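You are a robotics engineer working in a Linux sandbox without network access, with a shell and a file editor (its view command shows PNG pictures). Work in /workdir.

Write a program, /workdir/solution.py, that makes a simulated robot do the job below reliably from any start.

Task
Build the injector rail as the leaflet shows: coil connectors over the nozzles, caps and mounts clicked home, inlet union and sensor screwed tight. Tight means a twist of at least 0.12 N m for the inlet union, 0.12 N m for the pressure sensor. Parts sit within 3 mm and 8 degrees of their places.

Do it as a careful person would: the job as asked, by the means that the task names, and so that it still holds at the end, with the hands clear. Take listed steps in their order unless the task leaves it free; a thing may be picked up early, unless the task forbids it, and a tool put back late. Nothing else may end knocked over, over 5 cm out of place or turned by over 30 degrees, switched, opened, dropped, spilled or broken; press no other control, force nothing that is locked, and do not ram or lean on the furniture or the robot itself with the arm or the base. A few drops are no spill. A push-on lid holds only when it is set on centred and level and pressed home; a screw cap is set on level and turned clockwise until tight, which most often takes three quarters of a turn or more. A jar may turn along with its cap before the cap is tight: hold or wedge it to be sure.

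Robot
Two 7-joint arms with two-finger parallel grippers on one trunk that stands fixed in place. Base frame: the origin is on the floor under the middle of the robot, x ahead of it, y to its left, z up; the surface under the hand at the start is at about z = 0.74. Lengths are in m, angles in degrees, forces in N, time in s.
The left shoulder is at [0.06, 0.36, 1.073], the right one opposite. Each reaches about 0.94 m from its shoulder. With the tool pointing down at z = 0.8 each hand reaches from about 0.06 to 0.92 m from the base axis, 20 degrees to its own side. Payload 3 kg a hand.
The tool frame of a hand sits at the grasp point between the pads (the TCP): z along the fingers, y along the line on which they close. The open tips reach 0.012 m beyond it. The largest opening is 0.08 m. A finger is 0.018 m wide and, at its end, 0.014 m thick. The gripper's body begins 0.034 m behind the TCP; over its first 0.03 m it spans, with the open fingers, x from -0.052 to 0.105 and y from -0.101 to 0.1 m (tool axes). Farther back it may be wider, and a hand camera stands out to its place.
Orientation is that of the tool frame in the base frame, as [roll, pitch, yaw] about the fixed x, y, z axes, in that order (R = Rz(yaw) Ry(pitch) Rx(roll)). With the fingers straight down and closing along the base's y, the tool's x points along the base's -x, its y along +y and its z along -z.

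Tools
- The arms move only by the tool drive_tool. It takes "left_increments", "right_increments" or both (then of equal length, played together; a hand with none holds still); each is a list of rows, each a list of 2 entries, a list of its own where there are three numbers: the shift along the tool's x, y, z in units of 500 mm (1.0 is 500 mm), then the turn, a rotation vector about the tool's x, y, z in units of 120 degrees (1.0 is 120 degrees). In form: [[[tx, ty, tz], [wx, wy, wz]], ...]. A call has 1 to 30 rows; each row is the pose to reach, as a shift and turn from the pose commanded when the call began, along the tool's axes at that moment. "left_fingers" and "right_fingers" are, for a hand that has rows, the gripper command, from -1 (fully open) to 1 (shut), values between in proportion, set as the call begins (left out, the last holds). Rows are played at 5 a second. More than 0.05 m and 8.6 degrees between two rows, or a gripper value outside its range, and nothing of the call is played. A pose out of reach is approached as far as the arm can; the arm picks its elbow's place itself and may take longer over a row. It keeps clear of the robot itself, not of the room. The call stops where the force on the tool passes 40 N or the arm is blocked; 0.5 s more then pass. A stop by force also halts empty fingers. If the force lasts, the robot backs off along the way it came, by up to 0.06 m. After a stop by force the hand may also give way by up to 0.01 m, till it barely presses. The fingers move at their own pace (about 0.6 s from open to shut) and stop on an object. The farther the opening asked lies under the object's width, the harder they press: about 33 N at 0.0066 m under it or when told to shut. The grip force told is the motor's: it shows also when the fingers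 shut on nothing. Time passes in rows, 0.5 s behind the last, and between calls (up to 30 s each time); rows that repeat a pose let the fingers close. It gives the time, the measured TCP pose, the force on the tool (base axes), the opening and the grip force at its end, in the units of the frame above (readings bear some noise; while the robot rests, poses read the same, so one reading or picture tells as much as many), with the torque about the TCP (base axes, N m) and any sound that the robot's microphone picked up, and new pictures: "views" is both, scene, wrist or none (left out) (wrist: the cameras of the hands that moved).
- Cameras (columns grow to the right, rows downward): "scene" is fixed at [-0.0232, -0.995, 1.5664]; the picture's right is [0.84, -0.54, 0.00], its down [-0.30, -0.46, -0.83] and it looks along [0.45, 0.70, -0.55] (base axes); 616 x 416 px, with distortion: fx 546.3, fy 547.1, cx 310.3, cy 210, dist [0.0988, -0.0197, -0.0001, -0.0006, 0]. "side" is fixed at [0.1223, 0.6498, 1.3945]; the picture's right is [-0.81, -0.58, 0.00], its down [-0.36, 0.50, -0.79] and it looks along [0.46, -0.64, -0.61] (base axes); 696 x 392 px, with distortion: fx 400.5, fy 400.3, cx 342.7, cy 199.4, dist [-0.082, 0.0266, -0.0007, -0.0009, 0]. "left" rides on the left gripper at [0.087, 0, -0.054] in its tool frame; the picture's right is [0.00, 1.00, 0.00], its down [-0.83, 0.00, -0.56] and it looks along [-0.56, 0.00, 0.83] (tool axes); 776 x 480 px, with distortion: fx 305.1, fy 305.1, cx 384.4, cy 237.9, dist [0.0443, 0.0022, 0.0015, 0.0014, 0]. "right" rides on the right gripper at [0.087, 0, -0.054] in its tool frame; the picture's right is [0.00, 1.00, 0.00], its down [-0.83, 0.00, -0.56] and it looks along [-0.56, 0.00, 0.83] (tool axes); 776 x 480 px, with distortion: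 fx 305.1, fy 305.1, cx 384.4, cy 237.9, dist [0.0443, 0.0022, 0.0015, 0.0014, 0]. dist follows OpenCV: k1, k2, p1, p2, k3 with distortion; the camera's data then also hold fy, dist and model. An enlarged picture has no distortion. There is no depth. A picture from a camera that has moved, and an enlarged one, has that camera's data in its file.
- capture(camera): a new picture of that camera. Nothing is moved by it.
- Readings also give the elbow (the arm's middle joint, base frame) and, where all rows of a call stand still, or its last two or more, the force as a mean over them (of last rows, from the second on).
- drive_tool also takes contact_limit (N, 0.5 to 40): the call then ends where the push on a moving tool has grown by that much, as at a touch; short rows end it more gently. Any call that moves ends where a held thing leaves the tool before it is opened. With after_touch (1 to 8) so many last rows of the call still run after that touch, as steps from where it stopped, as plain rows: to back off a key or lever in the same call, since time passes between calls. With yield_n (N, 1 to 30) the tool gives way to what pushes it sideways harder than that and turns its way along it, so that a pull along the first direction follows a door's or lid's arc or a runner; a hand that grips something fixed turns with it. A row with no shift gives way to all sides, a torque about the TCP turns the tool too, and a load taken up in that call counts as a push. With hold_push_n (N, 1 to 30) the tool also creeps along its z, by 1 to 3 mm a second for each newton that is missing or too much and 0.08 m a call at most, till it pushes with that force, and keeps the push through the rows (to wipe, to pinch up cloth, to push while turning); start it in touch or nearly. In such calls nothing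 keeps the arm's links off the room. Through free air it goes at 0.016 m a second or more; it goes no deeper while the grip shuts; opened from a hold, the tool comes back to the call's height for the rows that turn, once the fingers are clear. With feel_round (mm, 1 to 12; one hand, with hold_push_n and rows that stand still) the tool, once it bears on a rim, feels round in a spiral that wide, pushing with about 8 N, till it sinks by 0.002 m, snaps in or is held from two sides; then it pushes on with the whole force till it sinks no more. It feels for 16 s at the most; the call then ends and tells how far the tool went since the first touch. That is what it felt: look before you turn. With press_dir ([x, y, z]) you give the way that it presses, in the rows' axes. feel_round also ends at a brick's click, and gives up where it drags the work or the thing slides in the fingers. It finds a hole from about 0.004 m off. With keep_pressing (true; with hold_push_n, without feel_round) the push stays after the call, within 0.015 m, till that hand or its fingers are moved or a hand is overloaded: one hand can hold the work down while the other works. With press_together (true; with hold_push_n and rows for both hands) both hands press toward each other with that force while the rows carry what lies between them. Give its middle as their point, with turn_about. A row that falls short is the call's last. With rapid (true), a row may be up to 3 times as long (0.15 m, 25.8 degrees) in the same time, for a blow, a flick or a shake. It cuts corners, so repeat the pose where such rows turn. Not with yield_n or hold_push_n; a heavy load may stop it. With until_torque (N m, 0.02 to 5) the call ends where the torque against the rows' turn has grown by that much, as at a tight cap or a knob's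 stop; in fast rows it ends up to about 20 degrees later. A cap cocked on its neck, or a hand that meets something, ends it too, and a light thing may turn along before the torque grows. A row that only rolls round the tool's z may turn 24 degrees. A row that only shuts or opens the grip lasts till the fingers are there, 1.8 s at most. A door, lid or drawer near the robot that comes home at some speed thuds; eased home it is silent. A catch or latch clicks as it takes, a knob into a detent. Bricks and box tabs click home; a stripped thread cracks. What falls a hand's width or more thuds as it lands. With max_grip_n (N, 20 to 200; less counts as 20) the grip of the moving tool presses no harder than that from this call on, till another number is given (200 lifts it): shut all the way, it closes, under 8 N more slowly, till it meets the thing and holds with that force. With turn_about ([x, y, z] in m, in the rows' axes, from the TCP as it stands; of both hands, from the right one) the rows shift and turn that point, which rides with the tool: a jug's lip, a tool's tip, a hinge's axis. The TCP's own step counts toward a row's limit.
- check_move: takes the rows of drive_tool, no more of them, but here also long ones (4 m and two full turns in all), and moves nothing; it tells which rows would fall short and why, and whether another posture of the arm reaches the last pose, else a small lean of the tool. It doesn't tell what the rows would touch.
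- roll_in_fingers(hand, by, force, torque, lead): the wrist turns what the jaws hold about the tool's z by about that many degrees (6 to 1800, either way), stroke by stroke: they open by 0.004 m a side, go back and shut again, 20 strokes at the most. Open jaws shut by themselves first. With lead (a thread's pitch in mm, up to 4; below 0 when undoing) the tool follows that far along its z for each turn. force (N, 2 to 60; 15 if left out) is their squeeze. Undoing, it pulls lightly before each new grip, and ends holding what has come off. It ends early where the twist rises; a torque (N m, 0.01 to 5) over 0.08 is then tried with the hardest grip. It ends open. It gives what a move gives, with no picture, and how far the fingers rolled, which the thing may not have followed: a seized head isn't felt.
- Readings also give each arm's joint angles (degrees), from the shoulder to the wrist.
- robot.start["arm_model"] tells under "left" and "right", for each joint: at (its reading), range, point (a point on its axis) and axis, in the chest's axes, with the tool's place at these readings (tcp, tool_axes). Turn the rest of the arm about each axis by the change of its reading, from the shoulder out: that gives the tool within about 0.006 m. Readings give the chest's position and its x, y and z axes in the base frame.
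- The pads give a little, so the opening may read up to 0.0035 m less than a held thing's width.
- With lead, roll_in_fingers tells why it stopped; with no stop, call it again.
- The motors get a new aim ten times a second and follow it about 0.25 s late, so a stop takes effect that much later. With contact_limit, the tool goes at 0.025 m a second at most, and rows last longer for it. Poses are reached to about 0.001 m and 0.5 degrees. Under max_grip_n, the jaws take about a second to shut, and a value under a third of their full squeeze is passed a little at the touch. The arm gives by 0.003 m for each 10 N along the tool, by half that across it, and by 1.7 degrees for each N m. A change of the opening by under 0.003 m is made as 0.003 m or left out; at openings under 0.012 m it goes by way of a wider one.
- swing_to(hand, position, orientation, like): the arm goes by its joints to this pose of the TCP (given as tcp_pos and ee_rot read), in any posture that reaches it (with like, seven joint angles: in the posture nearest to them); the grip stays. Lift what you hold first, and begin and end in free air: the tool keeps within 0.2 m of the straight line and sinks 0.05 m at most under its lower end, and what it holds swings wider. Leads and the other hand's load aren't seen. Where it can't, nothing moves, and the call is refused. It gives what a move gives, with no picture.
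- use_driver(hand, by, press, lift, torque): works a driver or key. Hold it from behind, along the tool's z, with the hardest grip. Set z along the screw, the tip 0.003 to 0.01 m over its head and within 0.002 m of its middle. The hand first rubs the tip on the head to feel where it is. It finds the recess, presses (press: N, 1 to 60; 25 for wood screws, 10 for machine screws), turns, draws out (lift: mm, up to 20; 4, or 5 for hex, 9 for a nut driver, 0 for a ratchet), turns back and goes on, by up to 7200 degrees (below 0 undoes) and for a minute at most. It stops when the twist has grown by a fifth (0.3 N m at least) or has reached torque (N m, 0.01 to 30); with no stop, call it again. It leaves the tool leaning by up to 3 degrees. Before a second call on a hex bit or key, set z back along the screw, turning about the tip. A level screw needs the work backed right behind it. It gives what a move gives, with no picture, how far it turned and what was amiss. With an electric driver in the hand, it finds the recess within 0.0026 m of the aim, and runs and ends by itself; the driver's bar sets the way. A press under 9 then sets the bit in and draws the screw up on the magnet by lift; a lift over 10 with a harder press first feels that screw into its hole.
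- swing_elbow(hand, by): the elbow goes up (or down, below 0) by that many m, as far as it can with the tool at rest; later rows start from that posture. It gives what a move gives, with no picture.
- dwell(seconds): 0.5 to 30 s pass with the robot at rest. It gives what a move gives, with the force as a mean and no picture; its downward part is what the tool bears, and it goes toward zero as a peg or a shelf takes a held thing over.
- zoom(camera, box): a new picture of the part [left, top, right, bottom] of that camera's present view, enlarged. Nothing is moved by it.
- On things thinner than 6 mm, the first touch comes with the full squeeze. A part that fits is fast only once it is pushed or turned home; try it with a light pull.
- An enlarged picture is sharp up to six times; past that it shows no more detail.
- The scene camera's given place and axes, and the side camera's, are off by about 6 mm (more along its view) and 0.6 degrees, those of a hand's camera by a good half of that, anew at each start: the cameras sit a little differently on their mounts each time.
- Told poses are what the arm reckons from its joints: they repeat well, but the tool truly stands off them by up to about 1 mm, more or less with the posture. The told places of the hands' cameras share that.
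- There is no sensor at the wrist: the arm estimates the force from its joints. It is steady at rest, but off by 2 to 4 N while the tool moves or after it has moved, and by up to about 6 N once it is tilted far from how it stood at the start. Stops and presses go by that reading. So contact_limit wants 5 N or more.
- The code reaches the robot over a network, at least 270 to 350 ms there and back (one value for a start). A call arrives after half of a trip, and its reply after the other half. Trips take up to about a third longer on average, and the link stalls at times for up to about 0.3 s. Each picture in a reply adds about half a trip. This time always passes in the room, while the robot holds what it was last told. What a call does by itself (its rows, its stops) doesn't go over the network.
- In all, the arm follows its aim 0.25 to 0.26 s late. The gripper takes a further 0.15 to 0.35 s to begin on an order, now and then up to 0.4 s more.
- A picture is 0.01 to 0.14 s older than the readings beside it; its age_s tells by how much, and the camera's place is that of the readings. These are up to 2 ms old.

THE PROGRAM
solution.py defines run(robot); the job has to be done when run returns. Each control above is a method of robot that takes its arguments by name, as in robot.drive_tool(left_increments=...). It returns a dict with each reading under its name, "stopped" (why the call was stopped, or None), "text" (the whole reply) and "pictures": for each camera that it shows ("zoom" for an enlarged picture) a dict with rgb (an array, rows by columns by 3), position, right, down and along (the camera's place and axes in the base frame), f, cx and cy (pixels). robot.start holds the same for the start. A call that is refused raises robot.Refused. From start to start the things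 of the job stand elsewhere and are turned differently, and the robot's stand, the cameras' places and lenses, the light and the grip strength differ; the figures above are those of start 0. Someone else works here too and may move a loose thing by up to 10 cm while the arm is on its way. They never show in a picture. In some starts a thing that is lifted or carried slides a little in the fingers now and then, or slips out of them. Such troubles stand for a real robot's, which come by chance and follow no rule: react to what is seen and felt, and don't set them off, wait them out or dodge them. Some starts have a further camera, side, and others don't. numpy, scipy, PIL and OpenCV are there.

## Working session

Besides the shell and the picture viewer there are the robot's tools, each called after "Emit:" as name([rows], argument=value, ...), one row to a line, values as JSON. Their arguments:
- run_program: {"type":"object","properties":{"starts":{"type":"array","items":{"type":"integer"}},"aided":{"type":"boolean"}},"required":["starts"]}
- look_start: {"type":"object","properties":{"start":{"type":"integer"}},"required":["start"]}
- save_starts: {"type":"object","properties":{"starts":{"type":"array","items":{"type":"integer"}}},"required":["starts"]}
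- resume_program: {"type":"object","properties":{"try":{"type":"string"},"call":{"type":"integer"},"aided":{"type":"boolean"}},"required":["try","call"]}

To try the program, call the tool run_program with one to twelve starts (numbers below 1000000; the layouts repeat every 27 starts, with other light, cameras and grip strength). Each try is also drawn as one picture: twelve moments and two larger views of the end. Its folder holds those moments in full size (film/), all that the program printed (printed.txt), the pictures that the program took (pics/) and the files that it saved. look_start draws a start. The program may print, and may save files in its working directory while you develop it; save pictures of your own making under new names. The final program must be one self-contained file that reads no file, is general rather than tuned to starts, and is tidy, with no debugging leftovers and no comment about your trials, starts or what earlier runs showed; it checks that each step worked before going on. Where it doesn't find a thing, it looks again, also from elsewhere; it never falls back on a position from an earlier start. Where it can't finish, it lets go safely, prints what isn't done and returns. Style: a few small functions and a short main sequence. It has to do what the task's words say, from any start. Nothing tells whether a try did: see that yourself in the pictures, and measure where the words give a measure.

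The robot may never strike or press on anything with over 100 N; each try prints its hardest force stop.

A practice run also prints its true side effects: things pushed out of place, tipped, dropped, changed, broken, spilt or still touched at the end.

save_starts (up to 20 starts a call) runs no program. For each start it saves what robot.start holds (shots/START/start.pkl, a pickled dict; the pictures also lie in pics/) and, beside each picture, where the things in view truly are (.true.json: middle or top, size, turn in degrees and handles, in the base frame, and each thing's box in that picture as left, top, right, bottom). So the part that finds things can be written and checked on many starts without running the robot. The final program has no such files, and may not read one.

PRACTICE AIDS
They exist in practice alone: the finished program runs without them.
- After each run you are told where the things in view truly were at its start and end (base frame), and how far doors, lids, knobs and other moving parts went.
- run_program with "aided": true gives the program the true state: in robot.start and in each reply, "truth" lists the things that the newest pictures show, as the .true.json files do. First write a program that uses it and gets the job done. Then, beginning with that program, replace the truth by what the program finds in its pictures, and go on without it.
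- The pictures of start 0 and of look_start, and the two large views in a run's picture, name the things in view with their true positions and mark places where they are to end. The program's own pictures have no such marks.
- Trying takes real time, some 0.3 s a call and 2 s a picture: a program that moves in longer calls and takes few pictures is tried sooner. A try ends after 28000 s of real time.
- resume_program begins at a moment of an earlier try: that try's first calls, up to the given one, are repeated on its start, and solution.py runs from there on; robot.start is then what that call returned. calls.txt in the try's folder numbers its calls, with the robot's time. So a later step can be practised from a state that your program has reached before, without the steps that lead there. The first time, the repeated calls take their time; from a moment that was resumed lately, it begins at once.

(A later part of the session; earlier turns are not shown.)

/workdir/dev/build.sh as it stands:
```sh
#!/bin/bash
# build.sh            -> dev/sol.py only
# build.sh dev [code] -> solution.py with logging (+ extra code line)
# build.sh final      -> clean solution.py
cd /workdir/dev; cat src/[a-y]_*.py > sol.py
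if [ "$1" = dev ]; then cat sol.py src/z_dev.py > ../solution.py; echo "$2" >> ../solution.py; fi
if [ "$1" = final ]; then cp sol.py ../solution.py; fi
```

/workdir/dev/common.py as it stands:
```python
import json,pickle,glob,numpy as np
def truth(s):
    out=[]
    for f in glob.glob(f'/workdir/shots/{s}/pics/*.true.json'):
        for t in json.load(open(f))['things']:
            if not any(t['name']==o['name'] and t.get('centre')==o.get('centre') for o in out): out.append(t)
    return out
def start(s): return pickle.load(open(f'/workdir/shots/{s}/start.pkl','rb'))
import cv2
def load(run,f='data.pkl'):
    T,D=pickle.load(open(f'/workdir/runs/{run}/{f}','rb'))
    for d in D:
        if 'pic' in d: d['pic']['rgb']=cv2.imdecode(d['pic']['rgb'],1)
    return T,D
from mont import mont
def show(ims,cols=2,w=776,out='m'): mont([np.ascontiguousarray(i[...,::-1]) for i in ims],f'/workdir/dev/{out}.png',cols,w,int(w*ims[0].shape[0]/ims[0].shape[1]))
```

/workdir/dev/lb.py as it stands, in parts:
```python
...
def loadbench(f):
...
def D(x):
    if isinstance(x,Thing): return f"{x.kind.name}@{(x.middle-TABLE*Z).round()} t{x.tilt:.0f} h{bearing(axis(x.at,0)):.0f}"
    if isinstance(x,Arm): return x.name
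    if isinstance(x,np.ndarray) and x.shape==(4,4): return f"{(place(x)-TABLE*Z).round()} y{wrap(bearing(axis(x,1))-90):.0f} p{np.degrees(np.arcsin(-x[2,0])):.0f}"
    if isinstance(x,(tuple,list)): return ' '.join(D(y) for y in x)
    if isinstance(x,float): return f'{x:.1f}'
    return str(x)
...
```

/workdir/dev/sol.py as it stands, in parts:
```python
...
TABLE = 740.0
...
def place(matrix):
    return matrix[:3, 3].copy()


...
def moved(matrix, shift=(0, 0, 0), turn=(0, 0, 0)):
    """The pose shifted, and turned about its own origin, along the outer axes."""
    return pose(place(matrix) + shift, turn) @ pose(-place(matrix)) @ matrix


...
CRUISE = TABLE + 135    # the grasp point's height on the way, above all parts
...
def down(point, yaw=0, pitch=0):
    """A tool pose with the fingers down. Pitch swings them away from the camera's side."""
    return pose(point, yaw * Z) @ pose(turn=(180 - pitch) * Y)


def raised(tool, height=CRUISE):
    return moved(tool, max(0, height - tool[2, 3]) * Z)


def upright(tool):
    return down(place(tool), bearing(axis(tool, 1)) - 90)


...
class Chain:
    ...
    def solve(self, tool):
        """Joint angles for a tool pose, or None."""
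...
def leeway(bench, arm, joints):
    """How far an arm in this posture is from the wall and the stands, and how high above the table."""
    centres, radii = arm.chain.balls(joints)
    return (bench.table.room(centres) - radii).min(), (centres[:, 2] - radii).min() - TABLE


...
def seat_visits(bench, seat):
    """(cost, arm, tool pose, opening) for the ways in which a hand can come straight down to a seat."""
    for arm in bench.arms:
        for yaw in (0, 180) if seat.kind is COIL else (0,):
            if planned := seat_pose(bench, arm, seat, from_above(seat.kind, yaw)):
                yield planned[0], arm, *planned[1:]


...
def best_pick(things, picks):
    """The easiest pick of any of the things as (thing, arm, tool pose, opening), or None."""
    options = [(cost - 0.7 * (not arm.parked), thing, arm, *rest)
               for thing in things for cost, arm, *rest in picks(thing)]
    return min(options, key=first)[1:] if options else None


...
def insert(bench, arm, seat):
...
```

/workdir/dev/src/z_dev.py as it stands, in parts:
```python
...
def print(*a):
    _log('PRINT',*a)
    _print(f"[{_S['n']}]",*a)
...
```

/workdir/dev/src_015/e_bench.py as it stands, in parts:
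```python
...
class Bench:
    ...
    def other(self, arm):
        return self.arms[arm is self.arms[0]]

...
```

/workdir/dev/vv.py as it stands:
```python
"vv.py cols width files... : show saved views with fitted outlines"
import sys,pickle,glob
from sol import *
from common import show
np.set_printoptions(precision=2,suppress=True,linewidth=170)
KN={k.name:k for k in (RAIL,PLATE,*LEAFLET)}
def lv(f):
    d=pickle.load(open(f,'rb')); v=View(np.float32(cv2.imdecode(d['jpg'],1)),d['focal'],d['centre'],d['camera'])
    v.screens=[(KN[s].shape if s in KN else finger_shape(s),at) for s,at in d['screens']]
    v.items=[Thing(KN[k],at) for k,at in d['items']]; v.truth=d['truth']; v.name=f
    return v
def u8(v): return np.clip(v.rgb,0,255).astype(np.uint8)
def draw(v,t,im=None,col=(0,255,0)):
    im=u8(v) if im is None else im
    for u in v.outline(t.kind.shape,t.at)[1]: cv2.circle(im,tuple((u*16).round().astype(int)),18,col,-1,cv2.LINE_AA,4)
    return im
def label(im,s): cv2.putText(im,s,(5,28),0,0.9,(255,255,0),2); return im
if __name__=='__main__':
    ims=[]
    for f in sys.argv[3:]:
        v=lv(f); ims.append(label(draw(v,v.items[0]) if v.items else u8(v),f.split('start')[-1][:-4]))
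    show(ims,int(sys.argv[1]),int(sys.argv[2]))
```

```bash
cd /workdir/dev; cat src/b_shapes.py; cat src/z_dev.py; cat lb.py; cat scr.py; cat lg; cat /tmp/x.py
```

```text
# ---------------------------------------------------------------- the things of the job

@dataclass(eq=False)
class Kind:
    """A sort of thing. Its z axis runs from its foot to its top, as it sits when fitted."""

    name: str
    shape: Shape
    rests: tuple = ((0, 0),)    # tilts and rolls in which it can rest on the table
    colour: str = ""            # a colour that gives it away
    sides: int = 0              # how often its look repeats round its axis; 0 if it is round
    top: float = 0              # height on it of the grasp point when held from above,
    flank: float = 0            # and when held across; only slender parts are handed over like that
    spots: tuple = ()           # its places on the rail
    mouth: float = 0            # height on the rail where its foot goes in,
    home: float = 0             # and where its foot ends up
    drop: float = 0             # how far it is left to slide home by itself
    joint: str = "loose"
    ledges: tuple = ()          # places on it where a dropped part may come to rest


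@dataclass(eq=False)
class Thing:
    kind: Kind
    at: np.ndarray
    score: float = 1            # how well it matched the picture in which it was found
    level: float = TABLE        # the height of what it rests on

    @property
    def middle(self):
        return apply(self.at, self.kind.shape.middle)

    @property
    def tilt(self):
        return angle(axis(self.at), Z)

    @property
    def lies(self):
        return 45 < self.tilt < 135

    @property
    def cloud(self):
        return apply(self.at, self.kind.shape.cloud)

    def distance(self, at):
        """How far any point of it would move at most if it took another pose."""
        return norm(apply(at - self.at, self.kind.shape.corners), axis=1).max()


@dataclass(eq=False)
class Seat:
    kind: Kind
    spot: tuple
    filled: bool = False
    spun: bool = False
    fastened: bool = False
    checked: bool = False

    @property
    def mouth(self):
        return *self.spot, self.kind.mouth


def disc(height, radius, at=(0, 0)):
    return lathe((height - 0.1, 0), (height, radius), at=at)


TUBES = [(x, -11.5) for x in (-51, -17, 17, 51)]
PORTS = [(-96, -11.5), (96, -11.5)]
SOCKETS = [(-62, 35.6), (62, 35.6)]

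RAIL = Kind("rail", Shape(
    ("grey", box((-111.8, 111.8), (-33.2, 50.3), (0, 2.3))),
    ("grey", box((-75.2, 75.2), (-28.1, 5.1), (2.3, 26.2))),
    *[("grey", box((75.2 * end, 109.3 * end), (-28, 5), (2.3, 18.4))) for end in (-1, 1)],
    *[("steel", lathe((26.2, 7.5), (62, 7.5), at=at)) for at in TUBES],
    *[("black", disc(61.8, 5.5, at)) for at in TUBES],
    *[("grey", lathe((18.4, 10.9), (27.3, 10.9), at=at)) for at in PORTS],
    *[("black", disc(26.5, 5.5, at)) for at in PORTS],
    *[("grey", lathe((2.3, 10.8), (12, 10.8), at=at)) for at in SOCKETS],
    *[("steel", disc(11.2, 6.05, at)) for at in SOCKETS],
    *[("brass", apply(pose((x, -28, 11.5), 90 * X), lathe((0, 3), (22.5, 2.7), sides=16)))
      for x, _ in TUBES],
    step=3), sides=1,
    ledges=(*box(range(-90, 91, 36), [28], [2.3]), *box(range(-68, 69, 34), [-11.5], [26.2])))
PLATE = Kind("parts plate", Shape(
    ("grey", box((-87, 87), (-51, 51), (0, 14))),
    *[("black", disc(14, 5.7, (x, y))) for x in (-63, -21, 21, 63) for y in (-28, 28)],
    step=3), sides=2, ledges=box(range(-60, 61, 40), (-24, 24), [14]))
MOUNT = Kind("rubber mount", Shape(
    ("black", lathe((0, 4.2), (1.2, 5.4), (8, 5.4))),
    ("black", lathe((8, 9.2), (8.8, 10), (23, 10))),
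    ("steel", lathe((23, 10), (24.5, 10))),
    ("steel", lathe((24.5, 2.8), (35.7, 2.8), (36.5, 2), sides=16))),
    rests=((90, 0), (0, 0)), top=29, flank=6.5, spots=SOCKETS, mouth=12, home=4.8, joint="click")
UNION = Kind("inlet union", Shape(
    ("brass", lathe((0, 4.4), (0.7, 5.1), (6.8, 5.1))),
    ("brass", lathe((6.8, 10.8), (7.7, 11.5), (17, 11.5), (17.9, 10.8), sides=6)),
    ("brass", lathe((17.9, 5.1), (24.8, 5.1))),
    *[("brass", lathe((z, 6), (z + 5.1, 4.9))) for z in (24.8, 29.9, 34.9)],
    ("black", disc(40, 3.7))),
    rests=((100.5, 30), (100.5, 10), (100.5, 50), (90, 0), (90, 30), (0, 0)), colour="brass",
    sides=6, top=33, flank=10, spots=PORTS[:1], mouth=27.3, home=21, joint="screw")
SENSOR = Kind("pressure sensor", Shape(
    ("brass", lathe((0, 4.2), (1, 5.1), (7, 5.1))),
    ("blue", lathe((7, 11), (7.5, 11.5), (25.5, 11.5), (27, 10))),
    ("black", lathe((27, 7.4), (38, 7.4), (39, 6.4)))),
    rests=((90, 0), (0, 0)), colour="blue",
    top=33, flank=10, spots=PORTS[1:], mouth=27.3, home=21, joint="screw")
PLUNGER = Kind("plunger", Shape(
    ("black", lathe((0, 4.3), (1, 4.9), (2.5, 4.9))),
    ("steel", lathe((2.5, 5), (33.2, 5), (34, 4.2)))),
    rests=((0, 0), (90, 0)), top=31, flank=8, spots=TUBES, mouth=62, home=33, drop=16)
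COIL = Kind("coil", Shape(
    ("red", lathe((0, 12.6), (0.4, 13), (27.4, 13), (28, 12.4))),
    ("red", disc(28, 8)), ("red", disc(0.1, 8)),
    ("steel", box((-8.5, 8.5), (12.5, 14.3), (0, 28))),
    ("black", box((-8.7, 8.7), (-25.7, -11), (13.4, 26.7)))),
    rests=((0, 0), (180, 0), *[(90, roll) for roll in (0, 80, 108, 180, 252, 280)]), colour="red",
    sides=1, top=26, spots=TUBES, mouth=62, home=26.2)
CAP = Kind("cap", Shape(
    ("black", lathe((0, 10.6), (0.4, 11), (14.8, 11), (16, 9.8))), ("black", disc(0.1, 8))),
    rests=((0, 0), (180, 0), (90, 0)),
    top=17, spots=TUBES, mouth=62, home=55.6, joint="click")
LEAFLET = (MOUNT, UNION, SENSOR, PLUNGER, COIL, CAP)


def grounded(kind, at, level=TABLE):
    """The pose lowered or raised until the thing rests at that level."""
    return moved(at, (level - apply(at, kind.shape.corners)[:, 2].min()) * Z)


def resting(kind, rest, point, level=TABLE):
    """Poses, in all headings, of a thing that rests with its middle over a point."""
    tilt, roll = rest
    at = pose(turn=tilt * X) @ pose(turn=roll * Z) @ pose(-kind.shape.middle)
    headings = np.arange(0, 360 / (1 if tilt else kind.sides or 360), 15 if kind.spots else 5)
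    return [pose(point * (1, 1, 0), heading * Z) @ grounded(kind, at, level) for heading in headings]


# ================================================================ DEV LOGGING
import time, pickle, sys as _sys, functools
np.set_printoptions(precision=1,suppress=True,linewidth=200)
_G=globals(); _S=dict(n=0,v=0,t0=time.time(),clock=0,truth=None,d=0)
_F=open('log.txt','w'); _print=print
def _log(*a): _print(f"[{_S['n']} {_S['clock']:.0f}s]"+' '*_S['d'],*a,flush=True,file=_F)
def print(*a):
    _log('PRINT',*a)
    _print(f"[{_S['n']}]",*a)
def _d(x):
    if isinstance(x,Thing): return f"{x.kind.name}@{x.middle-TABLE*Z} t{x.tilt:.0f} h{bearing(axis(x.at,0)):.0f}"
    if isinstance(x,(Arm,Kind)): return x.name
    if isinstance(x,Seat): return f"{x.kind.name}{x.spot}"
    if isinstance(x,np.ndarray) and x.shape==(4,4): return f"{place(x)-TABLE*Z} y{wrap(bearing(axis(x,1))-90):.0f} p{np.degrees(np.arcsin(-x[2,0])):.0f}"
    if isinstance(x,(float,np.floating)): return f"{x:.2f}"
    if isinstance(x,Bench) or callable(x): return ''
    return str(x)
def _trace(name):
    f=_G[name]
    def g(*a,**k):
        _log(name.upper(),*[_d(x) for x in a]); _S['d']+=1
        try: return f(*a,**k)
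        finally: _S['d']-=1
    _G[name]=g
for _n in 'pick hand_over set_down insert inspect look_round fasten tighten press_top draw_rail_near bare_place'.split():
    if _n in _G: _trace(_n)
class _Robot:
    def __init__(s,r): s.r=r; s.start=r.start; s.Refused=r.Refused
    def __getattr__(s,n):
        def g(**k):
            _S['n']+=1
            try: o=getattr(s.r,n)(**k)
            except s.Refused as e: _S['n']-=1; _log('  REFUSED',n,e,{a:np.array(b) for a,b in k.items() if 'incr' not in a}); raise
            _S['clock']=o.get('clock',_S['clock'])
            if o.get('truth'): _S['truth']=o['truth']
            if n not in('zoom','capture'):
                x=[l for l in o['text'].split('\n') if l and not l.startswith(('left_','right_','chest','clock','truth','left joints','right joints')) and 'stops so far' not in l]
                h=k.get('hand') or ('left' if 'left_increments' in k else 'right')
                if x or 'hold_push_n' in k or k.get(h+'_fingers')==1: _log('  <',n,h,np.array(o[h+'_tcp_pos'])*1000-TABLE*Z,'F',o[h+'_contact_force'],'op',round(o[h+'_opening']*1000,1),o[h+'_finger_force'],*([np.round(o[h+'_joint angles'])] if n[0]=='r' else []),[l.replace('the force on the tool changed by as much as was asked; the commanded pose now lies on the row\'s line, as far along as the tool got','touch') for l in x])
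            return o
        return g
_KN={id(k.shape):k for k in (RAIL,PLATE,*LEAFLET)}
def _snap(view,items,tag):
    im=np.clip(view.rgb,0,255).astype(np.uint8)
    pickle.dump(dict(jpg=cv2.imencode('.jpg',im,[1,95])[1],focal=view.focal,centre=view.centre,camera=view.camera,items=[(k.name,at) for k,at in items],
        screens=[(_KN[id(s)].name if id(s) in _KN else round(-2*s.pieces[0][:,1].max()),at) for s,at in view.screens],truth=_S['truth']),open(f"v{_S['n']:04d}_{tag}.pkl",'wb'))
_fit=fit
def fit(view,shape,guesses,*a):
    s,at=_fit(view,shape,guesses,*a); who=_sys._getframe(1).f_code.co_name
    if who not in('identify','find_large'):
        _log('  fit',who,f'{s:.2f}',apply(at,shape.middle)-apply(guesses[0],shape.middle),rotvec(at@inv(guesses[0]))); _snap(view,[(_KN[id(shape)],at),(_KN[id(shape)],guesses[0])],who)
    _S.setdefault('fits',[]).append((round(float(s),2),_KN[id(shape)].name))
    return s,at
_fh=fit_held
def fit_held(view,held):
    s,at=_fh(view,held); _log('  fit check_grip',f'{s:.2f}',Thing(held.kind,at).middle-held.middle,rotvec(at@inv(held.at))); _snap(view,[(held.kind,at),(held.kind,held.at)],'check_grip'); return s,at
_identify=identify
def identify(view,point,*a,**k):
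    _S['fits']=[]; t=_identify(view,point,*a,**k); _log('  identify',point-TABLE*Z,'->',_d(t),t and round(t.score,2),sorted(_S['fits'])[::-1][:2]); _snap(view,[(t.kind,t.at)] if t else [],'id'); return t
_fp=find_parts
def find_parts(bench,arm,view): _snap(view,[],'scan'); _fp(bench,arm,view)
_scan=scan
def scan(bench,arm,*a,**k):
    _log('SCAN',arm.name,_d(arm.tool)); _scan(bench,arm,*a,**k); t=bench.table
    _log('  missing',[k.name for k in bench.missing()],'large',[_d(x) for x in bench.loose if not x.kind.spots],'table',t.near,t.right,t.left,t.far[(t.ys>t.right+30)&(t.ys<t.left-30)][::50])
_pres=presence
def presence(view,rail,seated):
    _snap(view,[(seated.kind,seated.at),(RAIL,rail.at)],'presence'); p=_pres(view,rail,seated); _log('  presence',seated.kind.name,f'{p:.2f}'); return p
_foot=foot_height
def foot_height(bench,arm):
    h=_foot(bench,arm); _log('  depth',round(arm.held.kind.mouth-h,1),'xy',place(inv(bench.rail.at)@arm.load.at)[:2]); return h
def _dump(bench,f):
    pickle.dump(dict(table={k:v for k,v in bench.table.__dict__.items() if k!='votes' or f=='survey.pkl'},poses=[(a.tool,a.joints,a.opening,a.failed) for a in bench.arms],loose=[(t.kind.name,t.at) for t in bench.loose],arms=[(a.mount,a.gains,a.held and (a.held.kind.name,a.held.at)) for a in bench.arms],seats=[(s.filled,s.fastened,s.checked) for s in bench.seats]),open(f,'wb'))
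_survey=survey
class _Stop(Exception): pass
def survey(bench):
    _S['bench']=bench; _survey(bench); _dump(bench,'survey.pkl'); _log('SURVEYED',len(bench.loose),'missing',[k.name for k in bench.missing()],f"real {time.time()-_S['t0']:.0f}")
    if _G.get('SURVEY_ONLY'): raise _Stop
_adv=advance
def advance(bench,seat): _dump(bench,f"b{_S['n']:04d}.pkl"); _adv(bench,seat)
_tw=Arm.twist
def _twist(a):
    t=a.tool; r=_tw(a); _log('  TWIST',r,round(rotvec(inv(t)@a.tool)[2],1)); return r
Arm.twist=_twist
_run=run
def run(robot):
    try: _run(_Robot(robot))
    except _Stop: pass
    print('END',f"real {time.time()-_S['t0']:.0f} cpu {time.process_time():.0f}")
from vv import *
from common import start,truth
import types,re,time
def loadbench(f):
    s=int(re.search(r'start(\d+)',f).group(1))%27
    b=Bench(types.SimpleNamespace(start=start(s))); d=pickle.load(open(f,'rb'))
    b.table.__dict__.update(d['table']); b.loose=[Thing(KN[k],at) for k,at in d['loose']]
    for i,a in enumerate(b.arms):
        a.tool=a.park; a.joints=a.chain.solve(a.park)
        if 'poses' in d: a.tool,a.joints,a.opening,a.failed=d['poses'][i]
        if 'arms' in d and len(d['arms'][i])>2 and d['arms'][i][2]: a.held=Thing(KN[d['arms'][i][2][0]],d['arms'][i][2][1])
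    for s,x in zip(b.seats,d.get('seats',[])): s.filled,s.fastened,s.checked=x
    return b
def D(x):
    if isinstance(x,Thing): return f"{x.kind.name}@{(x.middle-TABLE*Z).round()} t{x.tilt:.0f} h{bearing(axis(x.at,0)):.0f}"
    if isinstance(x,Arm): return x.name
    if isinstance(x,np.ndarray) and x.shape==(4,4): return f"{(place(x)-TABLE*Z).round()} y{wrap(bearing(axis(x,1))-90):.0f} p{np.degrees(np.arcsin(-x[2,0])):.0f}"
    if isinstance(x,(tuple,list)): return ' '.join(D(y) for y in x)
    if isinstance(x,float): return f'{x:.1f}'
    return str(x)
if __name__=='__main__':
  for f in sys.argv[1:]:
    b=loadbench(f); print(f,D(b.rail)); t=time.time(); s=rail_slide(b); print(' slide',s and (place(s[0])-place(b.rail.at),rotvec(s[0]@inv(b.rail.at))[2],D(s[1:]),D(in_the_way(b,s[0]))),round(time.time()-t,1))
    for t in b.loose:
        if t.kind.spots:
            n=[bool(any(direct_picks(b,t,s))) for s in b.seats if s.kind is t.kind]
            if not all(n): print('  ',D(t),n,'aside',D(next(aside_picks(b,t),None)),'| skew',D(next(aside_picks(b,t,(-28,-14,14,28)),None)))
"scr.py runs..: screwing events"
import sys,re
for r in sys.argv[1:]:
    on=False; print('\n'+r.split('/')[-1],end='')
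    for l in open(r+'/log.txt'):
        l=re.sub(' +',' ',l.strip()); n=l.split()[0][1:]
        if re.search(r'FASTEN \w+ (inlet|pressure)',l): on=True; print('\n ',n,l.split()[4][:3],end=': ')
        elif re.search('PICK|LOOK_ROUND',l): on=False
        elif on:
            if 'roll_in' in l: print('roll',re.search(r"rolled: (-?\d+)",l)[1],(re.search("stopped: (.{14})",l) or ['',''])[1],*re.findall(r'about ([\d.]+) N m',l),end=' | ')
            elif 'TWIST' in l: print(*l.split()[3:],end=' || ')
            elif 'sight_rail' in l: print('rail',re.findall(r'(-?[\d.]+) ?\]$',l)[0],end=' | ')
            elif 'drive_tool' in l:
                m=re.search(r'\[(.*?)\] F \[(.*?)\] op ([\d.]+)',l[l.index('<'):]); s=re.search(r'row (\d+) \(\w+ hand\): (.{0,10})',l)
                print(f"{m[1].split()[2]}/{m[3]}"+(f' r{s[1]} {s[2]}' if s and 'torq' not in s[2] else ''),end=' ')
#!/bin/bash
# lg run from to [grep -v pattern]
awk -v a=$2 -v b=$3 '{n=substr($1,2)+0} n>=a&&n<=b' /workdir/runs/$1/log.txt | grep -v -E "${4:-zzzz}" | tr -s ' ' | cut -c1-230
def _tr(a):
    r=a.robot.capture(camera=a.name); d={t['name']:t['yaw'] for t in r['truth']}
    return np.array([d.get(a.held.kind.name,np.nan),d.get('rail body',np.nan)])
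_Q=[]
def _twist3(a):
    if not _Q: _Q.extend([.15,.22,.22,.3,.3,.3,.4])
    t0=a.tool; y0=_tr(a); out=f'op{a.opening:.0f}:'
    while _Q and rotvec(inv(t0)@a.tool)[2]<100:
        a.drive(a.tool,settle=4,hold_push_n=16); s=a.drive(a.tool@pose(turn=20*Z),pace=1,hold_push_n=16,until_torque=_Q[0])
        y=wrap(y0-_tr(a)); k='torque' in (s or '')
        out+=f" {'T'+str(_Q.pop(0)) if k else '-'} {rotvec(inv(t0)@a.tool)[2]:.0f}/{y[0]-y[1]:.0f}/{y[1]:.0f} z{a.tool[2,3]-TABLE:.0f} |"
    print(out); return not _Q
def tighten(bench, arm, seat):
    seated = bench.seated(seat)
    tool = min((seated.at @ down(23 * Z, yaw) for yaw in (0, 180)), key=arm.chain.strain) @ pose(turn=-54 * Z)
    go_over(bench, arm, tool); take(arm, seated, tool, 36)
    try: return _twist3(arm)
    finally: let_go(arm)
_B=Bench.__init__
def _init(s,r): _B(s,r); s.seats=s.seats[2:4]
Bench.__init__=_init
```

```bash
cd /workdir/runs; ls -d 03[2-5]*; for d in 035_*; do echo $d; cat $d/printed.txt | cut -c1-420 | uniq | head -24; done
```

```text
032_start316
032_start319
032_start325
032_start329
032_start330
032_start333
033_start325
034_start325
035_start316
035_start319
035_start325
035_start329
035_start330
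035_start333
035_start316
[193] op22: - 20/20/0 z42 | T0.15 21/21/0 z42 | - 41/41/0 z40 | - 61/61/0 z39 | - 81/78/0 z37 | T0.22 88/78/0 z36 | T0.22 88/77/0 z36 | T0.3 92/77/0 z35 | T0.3 99/77/2 z34 | T0.3 99/77/2 z34 | T0.4 100/77/3 z34 |
[259] op22: - 20/19/1 z44 | - 40/38/1 z44 | T0.15 41/39/1 z44 | - 61/60/1 z44 | T0.22 71/70/1 z44 | - 91/89/1 z43 | T0.22 93/90/1 z43 | T0.3 111/100/1 z42 |
[278] op22: T0.3 2/0/0 z44 | T0.3 21/-1/1 z42 | T0.4 32/0/2 z42 |
[283] The rail is built.
[284] END real 931 cpu 131
035_start319
[69] Setback: the inlet union slipped out of the right hand.
[78] Setback: the right hand did not get hold of the inlet union.
[151] op19: - 20/18/0 z43 | T0.15 24/23/0 z43 | - 44/43/0 z42 | - 64/63/0 z42 | - 84/83/0 z41 | T0.22 88/87/0 z41 | T0.22 99/98/-1 z41 | T0.3 114/111/0 z41 |
[176] op20: T0.3 2/0/1 z42 | - 21/1/4 z39 | - 42/1/4 z34 | T0.3 55/1/4 z32 | T0.4 64/1/10 z32 |
[180] Setback: the rail has moved.
[250] op22: - 20/19/0 z44 | - 40/39/0 z44 | - 60/58/0 z44 | - 80/78/0 z43 | T0.15 87/84/0 z43 | - 106/102/0 z43 |
[281] op22: T0.22 6/7/0 z44 | T0.22 17/16/1 z43 | T0.3 18/17/1 z43 | T0.3 19/18/1 z43 | T0.3 19/19/1 z43 | T0.4 28/20/1 z42 |
[288] The rail is built.
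[289] END real 1055 cpu 154
035_start325
[119] op19: T0.15 5/5/0 z44 | - 25/24/0 z44 | - 45/44/0 z44 | - 65/64/0 z44 | - 85/84/0 z43 | T0.22 96/96/0 z43 | T0.22 108/108/0 z43 |
[150] op20: T0.3 6/5/2 z45 | - 25/5/16 z44 | - 46/5/19 z45 | - 66/5/19 z45 | T0.3 74/5/19 z45 | T0.3 75/5/20 z44 | T0.4 77/5/22 z44 |
[154] Setback: the rail is not where it was.
[199] Setback: the right arm has no safe way to go.
[200] Setback: the right arm has no safe way to go.
[201] Setback: the right arm has no safe way to go.
[202] Setback: the right arm has no safe way to go.
[203] Setback: the right arm has no safe way to go.
[204] Setback: the right arm has no safe way to go.
[205] Setback: the seat of the pressure sensor is out of reach.
[206] Setback: the seat of the pressure sensor is out of reach.
[207] Setback: the seat of the pressure sensor is out of reach.
[208] Setback: the seat of the pressure sensor is out of reach.
[209] Setback: the seat of the pressure sensor is out of reach.
[209] Stopped: the pressure sensor could not be fitted. Not done: pressure sensor
[209] END real 859 cpu 155
035_start329
[130] op19: - 20/19/0 z44 | T0.15 23/23/0 z44 | - 43/42/0 z43 | T0.22 48/47/0 z43 | - 68/68/0 z42 | T0.22 82/82/0 z42 | - 102/100/1 z41 |
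[156] op21: T0.3 12/13/0 z44 | T0.3 28/27/1 z43 | - 47/27/2 z40 | T0.3 58/26/2 z39 | T0.4 60/27/2 z38 |
[216] op22: T0.15 2/2/0 z44 | - 22/22/0 z44 | - 42/41/0 z44 | - 62/59/0 z44 | - 82/78/0 z43 | - 102/97/0 z43 |
[245] op22: T0.22 1/2/0 z45 | T0.22 5/5/0 z45 | T0.3 14/13/0 z45 | T0.3 14/13/0 z45 | T0.3 15/12/0 z45 | T0.4 16/13/0 z44 |
[250] The rail is built.
[251] END real 814 cpu 76
035_start330
[84] Setback: the left hand did not get hold of the inlet union.
[164] op21: - 20/42/0 z42 | T0.15 25/46/0 z42 | - 44/65/0 z42 | T0.22 49/70/0 z41 | - 68/89/0 z41 | T0.22 73/91/2 z41 | T0.3 74/91/2 z41 | T0.3 74/91/3 z41 | T0.3 74/91/3 z41 | T0.4 75/91/4 z41 |
[240] op22: - 20/19/0 z46 | - 40/39/-1 z46 | T0.15 57/55/-1 z45 | - 77/75/-1 z45 | - 97/92/-1 z45 | T0.22 98/91/-1 z45 | T0.22 99/90/-1 z44 | T0.3 101/92/-2 z44 |
[259] op22: T0.3 15/0/0 z44 | T0.3 22/-1/1 z43 | T0.4 24/-1/1 z43 |
[264] The rail is built.
[265] END real 895 cpu 102
035_start333
[177] op21: - 20/2/-1 z43 | T0.15 27/10/-1 z43 | - 48/30/-1 z42 | - 68/50/-1 z42 | - 87/70/-1 z42 | - 107/90/-1 z42 |
[206] op20: T0.22 11/22/0 z42 | T0.22 11/22/1 z42 | T0.3 12/22/1 z42 | T0.3 16/22/5 z42 | T0.3 17/22/6 z41 | T0.4 19/22/8 z41 |
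[210] Setback: the rail has moved.
[294] op22: - 20/19/1 z44 | - 40/40/1 z44 | T0.15 46/45/1 z44 | - 66/65/2 z44 | T0.22 71/70/2 z44 | - 91/90/2 z44 | - 111/110/2 z44 |
[320] op22: T0.22 2/1/1 z44 | T0.3 3/1/2 z44 | T0.3 3/1/2 z44 | T0.3 4/1/3 z44 | T0.4 5/1/4 z44 |
[325] The rail is built.
[326] END real 1145 cpu 184
```

```bash
cd /workdir/dev; ./lg 035_start325 185 215 "identify|missing" | head -70; ls ../runs/035_start325/b*.pkl
```

```text
[186 533s] INSERT right pressure sensor(96, -11.5)
[189 540s] fit check_grip 0.70 [ 0.3 -0.2 -0. ] [0.2 0.2 0. ]
[190 540s] fit sight_rail 0.69 [-0.4 0.7 -0.5] [ 0.2 -0. -0.1]
[192 546s] fit check_grip 0.75 [ 0.1 0. -0. ] [ 0. -0. 0.]
[193 546s] fit sight_rail 0.81 [-0.1 0.1 -0.4] [ 0. 0.1 -0. ]
[195 552s] < drive_tool right [ 441.6 -104.1 58. ] F [0.9, -0.5, 4.2] op 20.7 44.5 ['stopped in row 7 (right hand): touch']
[195 552s] depth 2.2 xy [ 96.5 -11.1]
[195 552s] FASTEN right pressure sensor(96, -11.5)
[196 618s] < roll_in_fingers right [ 440.1 -105.5 55.1] F [1.3, -0.1, 2.3] op 34.4 0.1 [ 77. 25. -36. 142. 40. 23. 119.] ['fingers rolled: 990.0', 'strokes: 6']
[198 621s] INSPECT pressure sensor(96, -11.5)
[199 623s] PRINT Setback: the right arm has no safe way to go.
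[199 623s] LOOK_ROUND pressure sensor
[199 623s] SCAN right [ 440.1 -105.7 185.6] y-114 p0
[200 623s] INSPECT pressure sensor(96, -11.5)
[200 623s] PRINT Setback: the right arm has no safe way to go.
[200 623s] LOOK_ROUND pressure sensor
[200 623s] SCAN right [ 440.1 -105.7 185.6] y-114 p0
[201 623s] INSPECT pressure sensor(96, -11.5)
[201 623s] PRINT Setback: the right arm has no safe way to go.
[201 623s] LOOK_ROUND pressure sensor
[201 623s] SCAN right [ 440.1 -105.7 185.6] y-114 p0
[202 623s] INSPECT pressure sensor(96, -11.5)
[202 623s] PRINT Setback: the right arm has no safe way to go.
[202 623s] LOOK_ROUND pressure sensor
[202 623s] SCAN right [ 440.1 -105.7 185.6] y-114 p0
[203 623s] INSPECT pressure sensor(96, -11.5)
[203 623s] PRINT Setback: the right arm has no safe way to go.
[203 623s] LOOK_ROUND pressure sensor
[203 623s] SCAN right [ 440.1 -105.7 185.6] y-114 p0
[204 623s] INSPECT pressure sensor(96, -11.5)
[204 623s] PRINT Setback: the right arm has no safe way to go.
[204 623s] LOOK_ROUND pressure sensor
[204 623s] SCAN right [ 440.1 -105.7 185.6] y-114 p0
[205 623s] INSPECT pressure sensor(96, -11.5)
[205 623s] PRINT Setback: the seat of the pressure sensor is out of reach.
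[205 623s] LOOK_ROUND pressure sensor
[205 623s] SCAN right [ 440.1 -105.7 185.6] y-114 p0
[206 623s] INSPECT pressure sensor(96, -11.5)
[206 623s] PRINT Setback: the seat of the pressure sensor is out of reach.
[206 623s] LOOK_ROUND pressure sensor
[206 623s] SCAN right [ 440.1 -105.7 185.6] y-114 p0
[207 623s] INSPECT pressure sensor(96, -11.5)
[207 623s] PRINT Setback: the seat of the pressure sensor is out of reach.
[207 623s] LOOK_ROUND pressure sensor
[207 623s] SCAN right [ 440.1 -105.7 185.6] y-114 p0
[208 623s] INSPECT pressure sensor(96, -11.5)
[208 623s] PRINT Setback: the seat of the pressure sensor is out of reach.
[208 623s] LOOK_ROUND pressure sensor
[208 623s] SCAN right [ 440.1 -105.7 185.6] y-114 p0
[209 623s] INSPECT pressure sensor(96, -11.5)
[209 623s] PRINT Setback: the seat of the pressure sensor is out of reach.
[209 623s] PRINT Stopped: the pressure sensor could not be fitted. Not done: pressure sensor
[209 623s] PRINT END real 859 cpu 155
../runs/035_start325/b0062.pkl
../runs/035_start325/b0068.pkl
../runs/035_start325/b0077.pkl
../runs/035_start325/b0089.pkl
../runs/035_start325/b0121.pkl
../runs/035_start325/b0152.pkl
../runs/035_start325/b0155.pkl
../runs/035_start325/b0158.pkl
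../runs/035_start325/b0164.pkl
../runs/035_start325/b0169.pkl
../runs/035_start325/b0172.pkl
../runs/035_start325/b0177.pkl
../runs/035_start325/b0186.pkl
../runs/035_start325/b0198.pkl
../runs/035_start325/b0200.pkl
../runs/035_start325/b0201.pkl
../runs/035_start325/b0202.pkl
../runs/035_start325/b0203.pkl
../runs/035_start325/b0204.pkl
../runs/035_start325/b0205.pkl
../runs/035_start325/b0206.pkl
../runs/035_start325/b0207.pkl
../runs/035_start325/b0208.pkl
../runs/035_start325/b0209.pkl
```

```bash
cd /workdir/dev; ./build.sh; cat > /tmp/t.py <<'E'
import sys; sys.path.insert(0,'/workdir/dev')
from lb import *
np.set_printoptions(precision=0,suppress=True,linewidth=200)
for f,si in ('../runs/035_start325/b0200.pkl',3),:
    b=loadbench(f); seat=b.seats[si]
    _,arm,tool,op=best_pick([seat],lambda s: seat_visits(b,s))
    print(arm.name,D(tool)); 
    for a in b.arms: print(a.name,D(a.tool),a.joints,a.parked)
    for a,goal in (arm.other,arm.other.park),(arm,raised(tool)):
        hub = np.array([480, 200 * a.side, TABLE + 260])
        for i,detour in enumerate((None, upright, lambda end: raised(end, CRUISE + 60), lambda end: moved(end, (-80, 0, 30)),
                   lambda end: moved(end, hub - place(end)), lambda end: moved(upright(end), hub - place(end)),
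                   lambda end: down(hub))):
            stops = [detour(a.tool), detour(goal), goal] if detour else [goal]
            postures = [a.chain.solve(t) for t in stops]
            if any(p is None for p in postures): print(a.name,i,postures); continue
            way = np.array([leeway(b, a, joints) for leg in itertools.pairwise([a.joints, *postures]) for joints in np.linspace(*leg, 16)])
            print(a.name,i,postures,way[0],way[-1],way.min(0),way.argmin(0))
E
OMP_NUM_THREADS=1 python /tmp/t.py; grep -n "no safe" ../runs/032_start316/log.txt | head -2; ls ../runs/032_start316/b*.pkl | tail -30 | tr '\n' ' '
```

```text
right [ 442. -104.   54.] y171 p0
left [380. 350. 290.] y-0 p0 [  2. -40.   0. 161.   0.  58.   2.] True
right [ 440. -106.  186.] y-114 p0 [127.  29. -91. 142.  42.  47. 118.] False
left 0 [array([  2., -40.,  -0., 161.,  -0.,  58.,   2.])] [ 35. 278.] [ 35. 278.] [ 35. 278.] [ 0 15]
left 1 [array([  2., -40.,  -0., 161.,  -0.,  58.,   2.]), array([  2., -40.,  -0., 161.,  -0.,  58.,   2.]), array([  2., -40.,  -0., 161.,  -0.,  58.,   2.])] [ 35. 278.] [ 35. 278.] [ 35. 278.] [ 0 31]
left 2 [array([  2., -40.,   0., 161.,   0.,  58.,   2.]), array([  2., -40.,  -0., 161.,  -0.,  58.,   2.]), array([  2., -40.,  -0., 161.,  -0.,  58.,   2.])] [ 35. 278.] [ 35. 278.] [ 35. 278.] [ 0 31]
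left 3 [array([  2., -62.,   0., 168.,   0.,  74.,   2.]), array([  2., -62.,  -0., 168.,  -0.,  74.,   2.]), array([  2., -40.,  -0., 161.,  -0.,  58.,   2.])] [ 35. 278.] [ 35. 278.] [ 34. 278.] [15 47]
left 4 [array([ 21., -11.,   0., 143.,   0.,  48.,  21.]), array([ 21., -11.,   0., 143.,   0.,  49.,  21.]), array([  2., -40.,  -0., 161.,  -0.,  58.,   2.])] [ 35. 278.] [ 35. 278.] [ 35. 248.] [ 0 15]
left 5 [array([ 21., -11.,   0., 143.,   0.,  49.,  21.]), array([ 21., -11.,   0., 143.,   0.,  49.,  21.]), array([  2., -40.,  -0., 161.,  -0.,  58.,   2.])] [ 35. 278.] [ 35. 278.] [ 35. 248.] [ 0 31]
left 6 [array([ 21., -11.,   0., 143.,   0.,  49.,  21.]), array([ 21., -11.,   0., 143.,   0.,  49.,  21.]), array([  2., -40.,  -0., 161.,  -0.,  58.,   2.])] [ 35. 278.] [ 35. 278.] [ 35. 248.] [ 0 15]
right 0 [array([  34.,    6.,    0.,  145.,    0.,   29., -137.])] [335. 173.] [290. 123.] [290.  70.] [15  9]
right 1 [None, array([  34.,    6.,   -0.,  145.,    0.,   29., -137.]), array([  34.,    6.,    0.,  145.,    0.,   29., -137.])]
right 2 [None, array([  34.,   -2.,    0.,  144.,    0.,   38., -137.]), array([  34.,    6.,    0.,  145.,    0.,   29., -137.])]
right 3 [array([  55.,  -16.,  -16.,  155.,   -6.,   41., -201.]), array([  40.,   -8.,    0.,  157.,    0.,   31., -131.]), array([  34.,    6.,    0.,  145.,    0.,   29., -137.])] [335. 173.] [290. 123.] [202.  95.] [15  7]
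right 4 [None, array([  21.,  -11.,    0.,  143.,    0.,   49., -150.]), array([  34.,    6.,    0.,  145.,    0.,   29., -137.])]
right 5 [None, array([  21.,  -11.,   -0.,  143.,   -0.,   49., -150.]), array([  34.,    6.,    0.,  145.,    0.,   29., -137.])]
right 6 [array([ 21., -11.,  -0., 143.,   0.,  49.,  21.]), array([ 21., -11.,  -0., 143.,   0.,  49.,  21.]), array([  34.,    6.,    0.,  145.,    0.,   29., -137.])] [335. 173.] [290. 123.] [233.  98.] [15  5]
164:[195 521s] PRINT Setback: the left arm has no safe way to go.
171:[198 521s] PRINT Setback: the left arm has no safe way to go.
../runs/032_start316/b0118.pkl ../runs/032_start316/b0124.pkl ../runs/032_start316/b0133.pkl ../runs/032_start316/b0146.pkl ../runs/032_start316/b0164.pkl ../runs/032_start316/b0167.pkl ../runs/032_start316/b0174.pkl ../runs/032_start316/b0183.pkl ../runs/032_start316/b0195.pkl ../runs/032_start316/b0198.pkl ../runs/032_start316/b0201.pkl ../runs/032_start316/b0204.pkl ../runs/032_start316/b0207.pkl ../runs/032_start316/b0210.pkl ../runs/032_start316/b0213.pkl ../runs/032_start316/b0215.pkl ../runs/032_start316/b0218.pkl ../runs/032_start316/b0221.pkl ../runs/032_start316/b0224.pkl 
```

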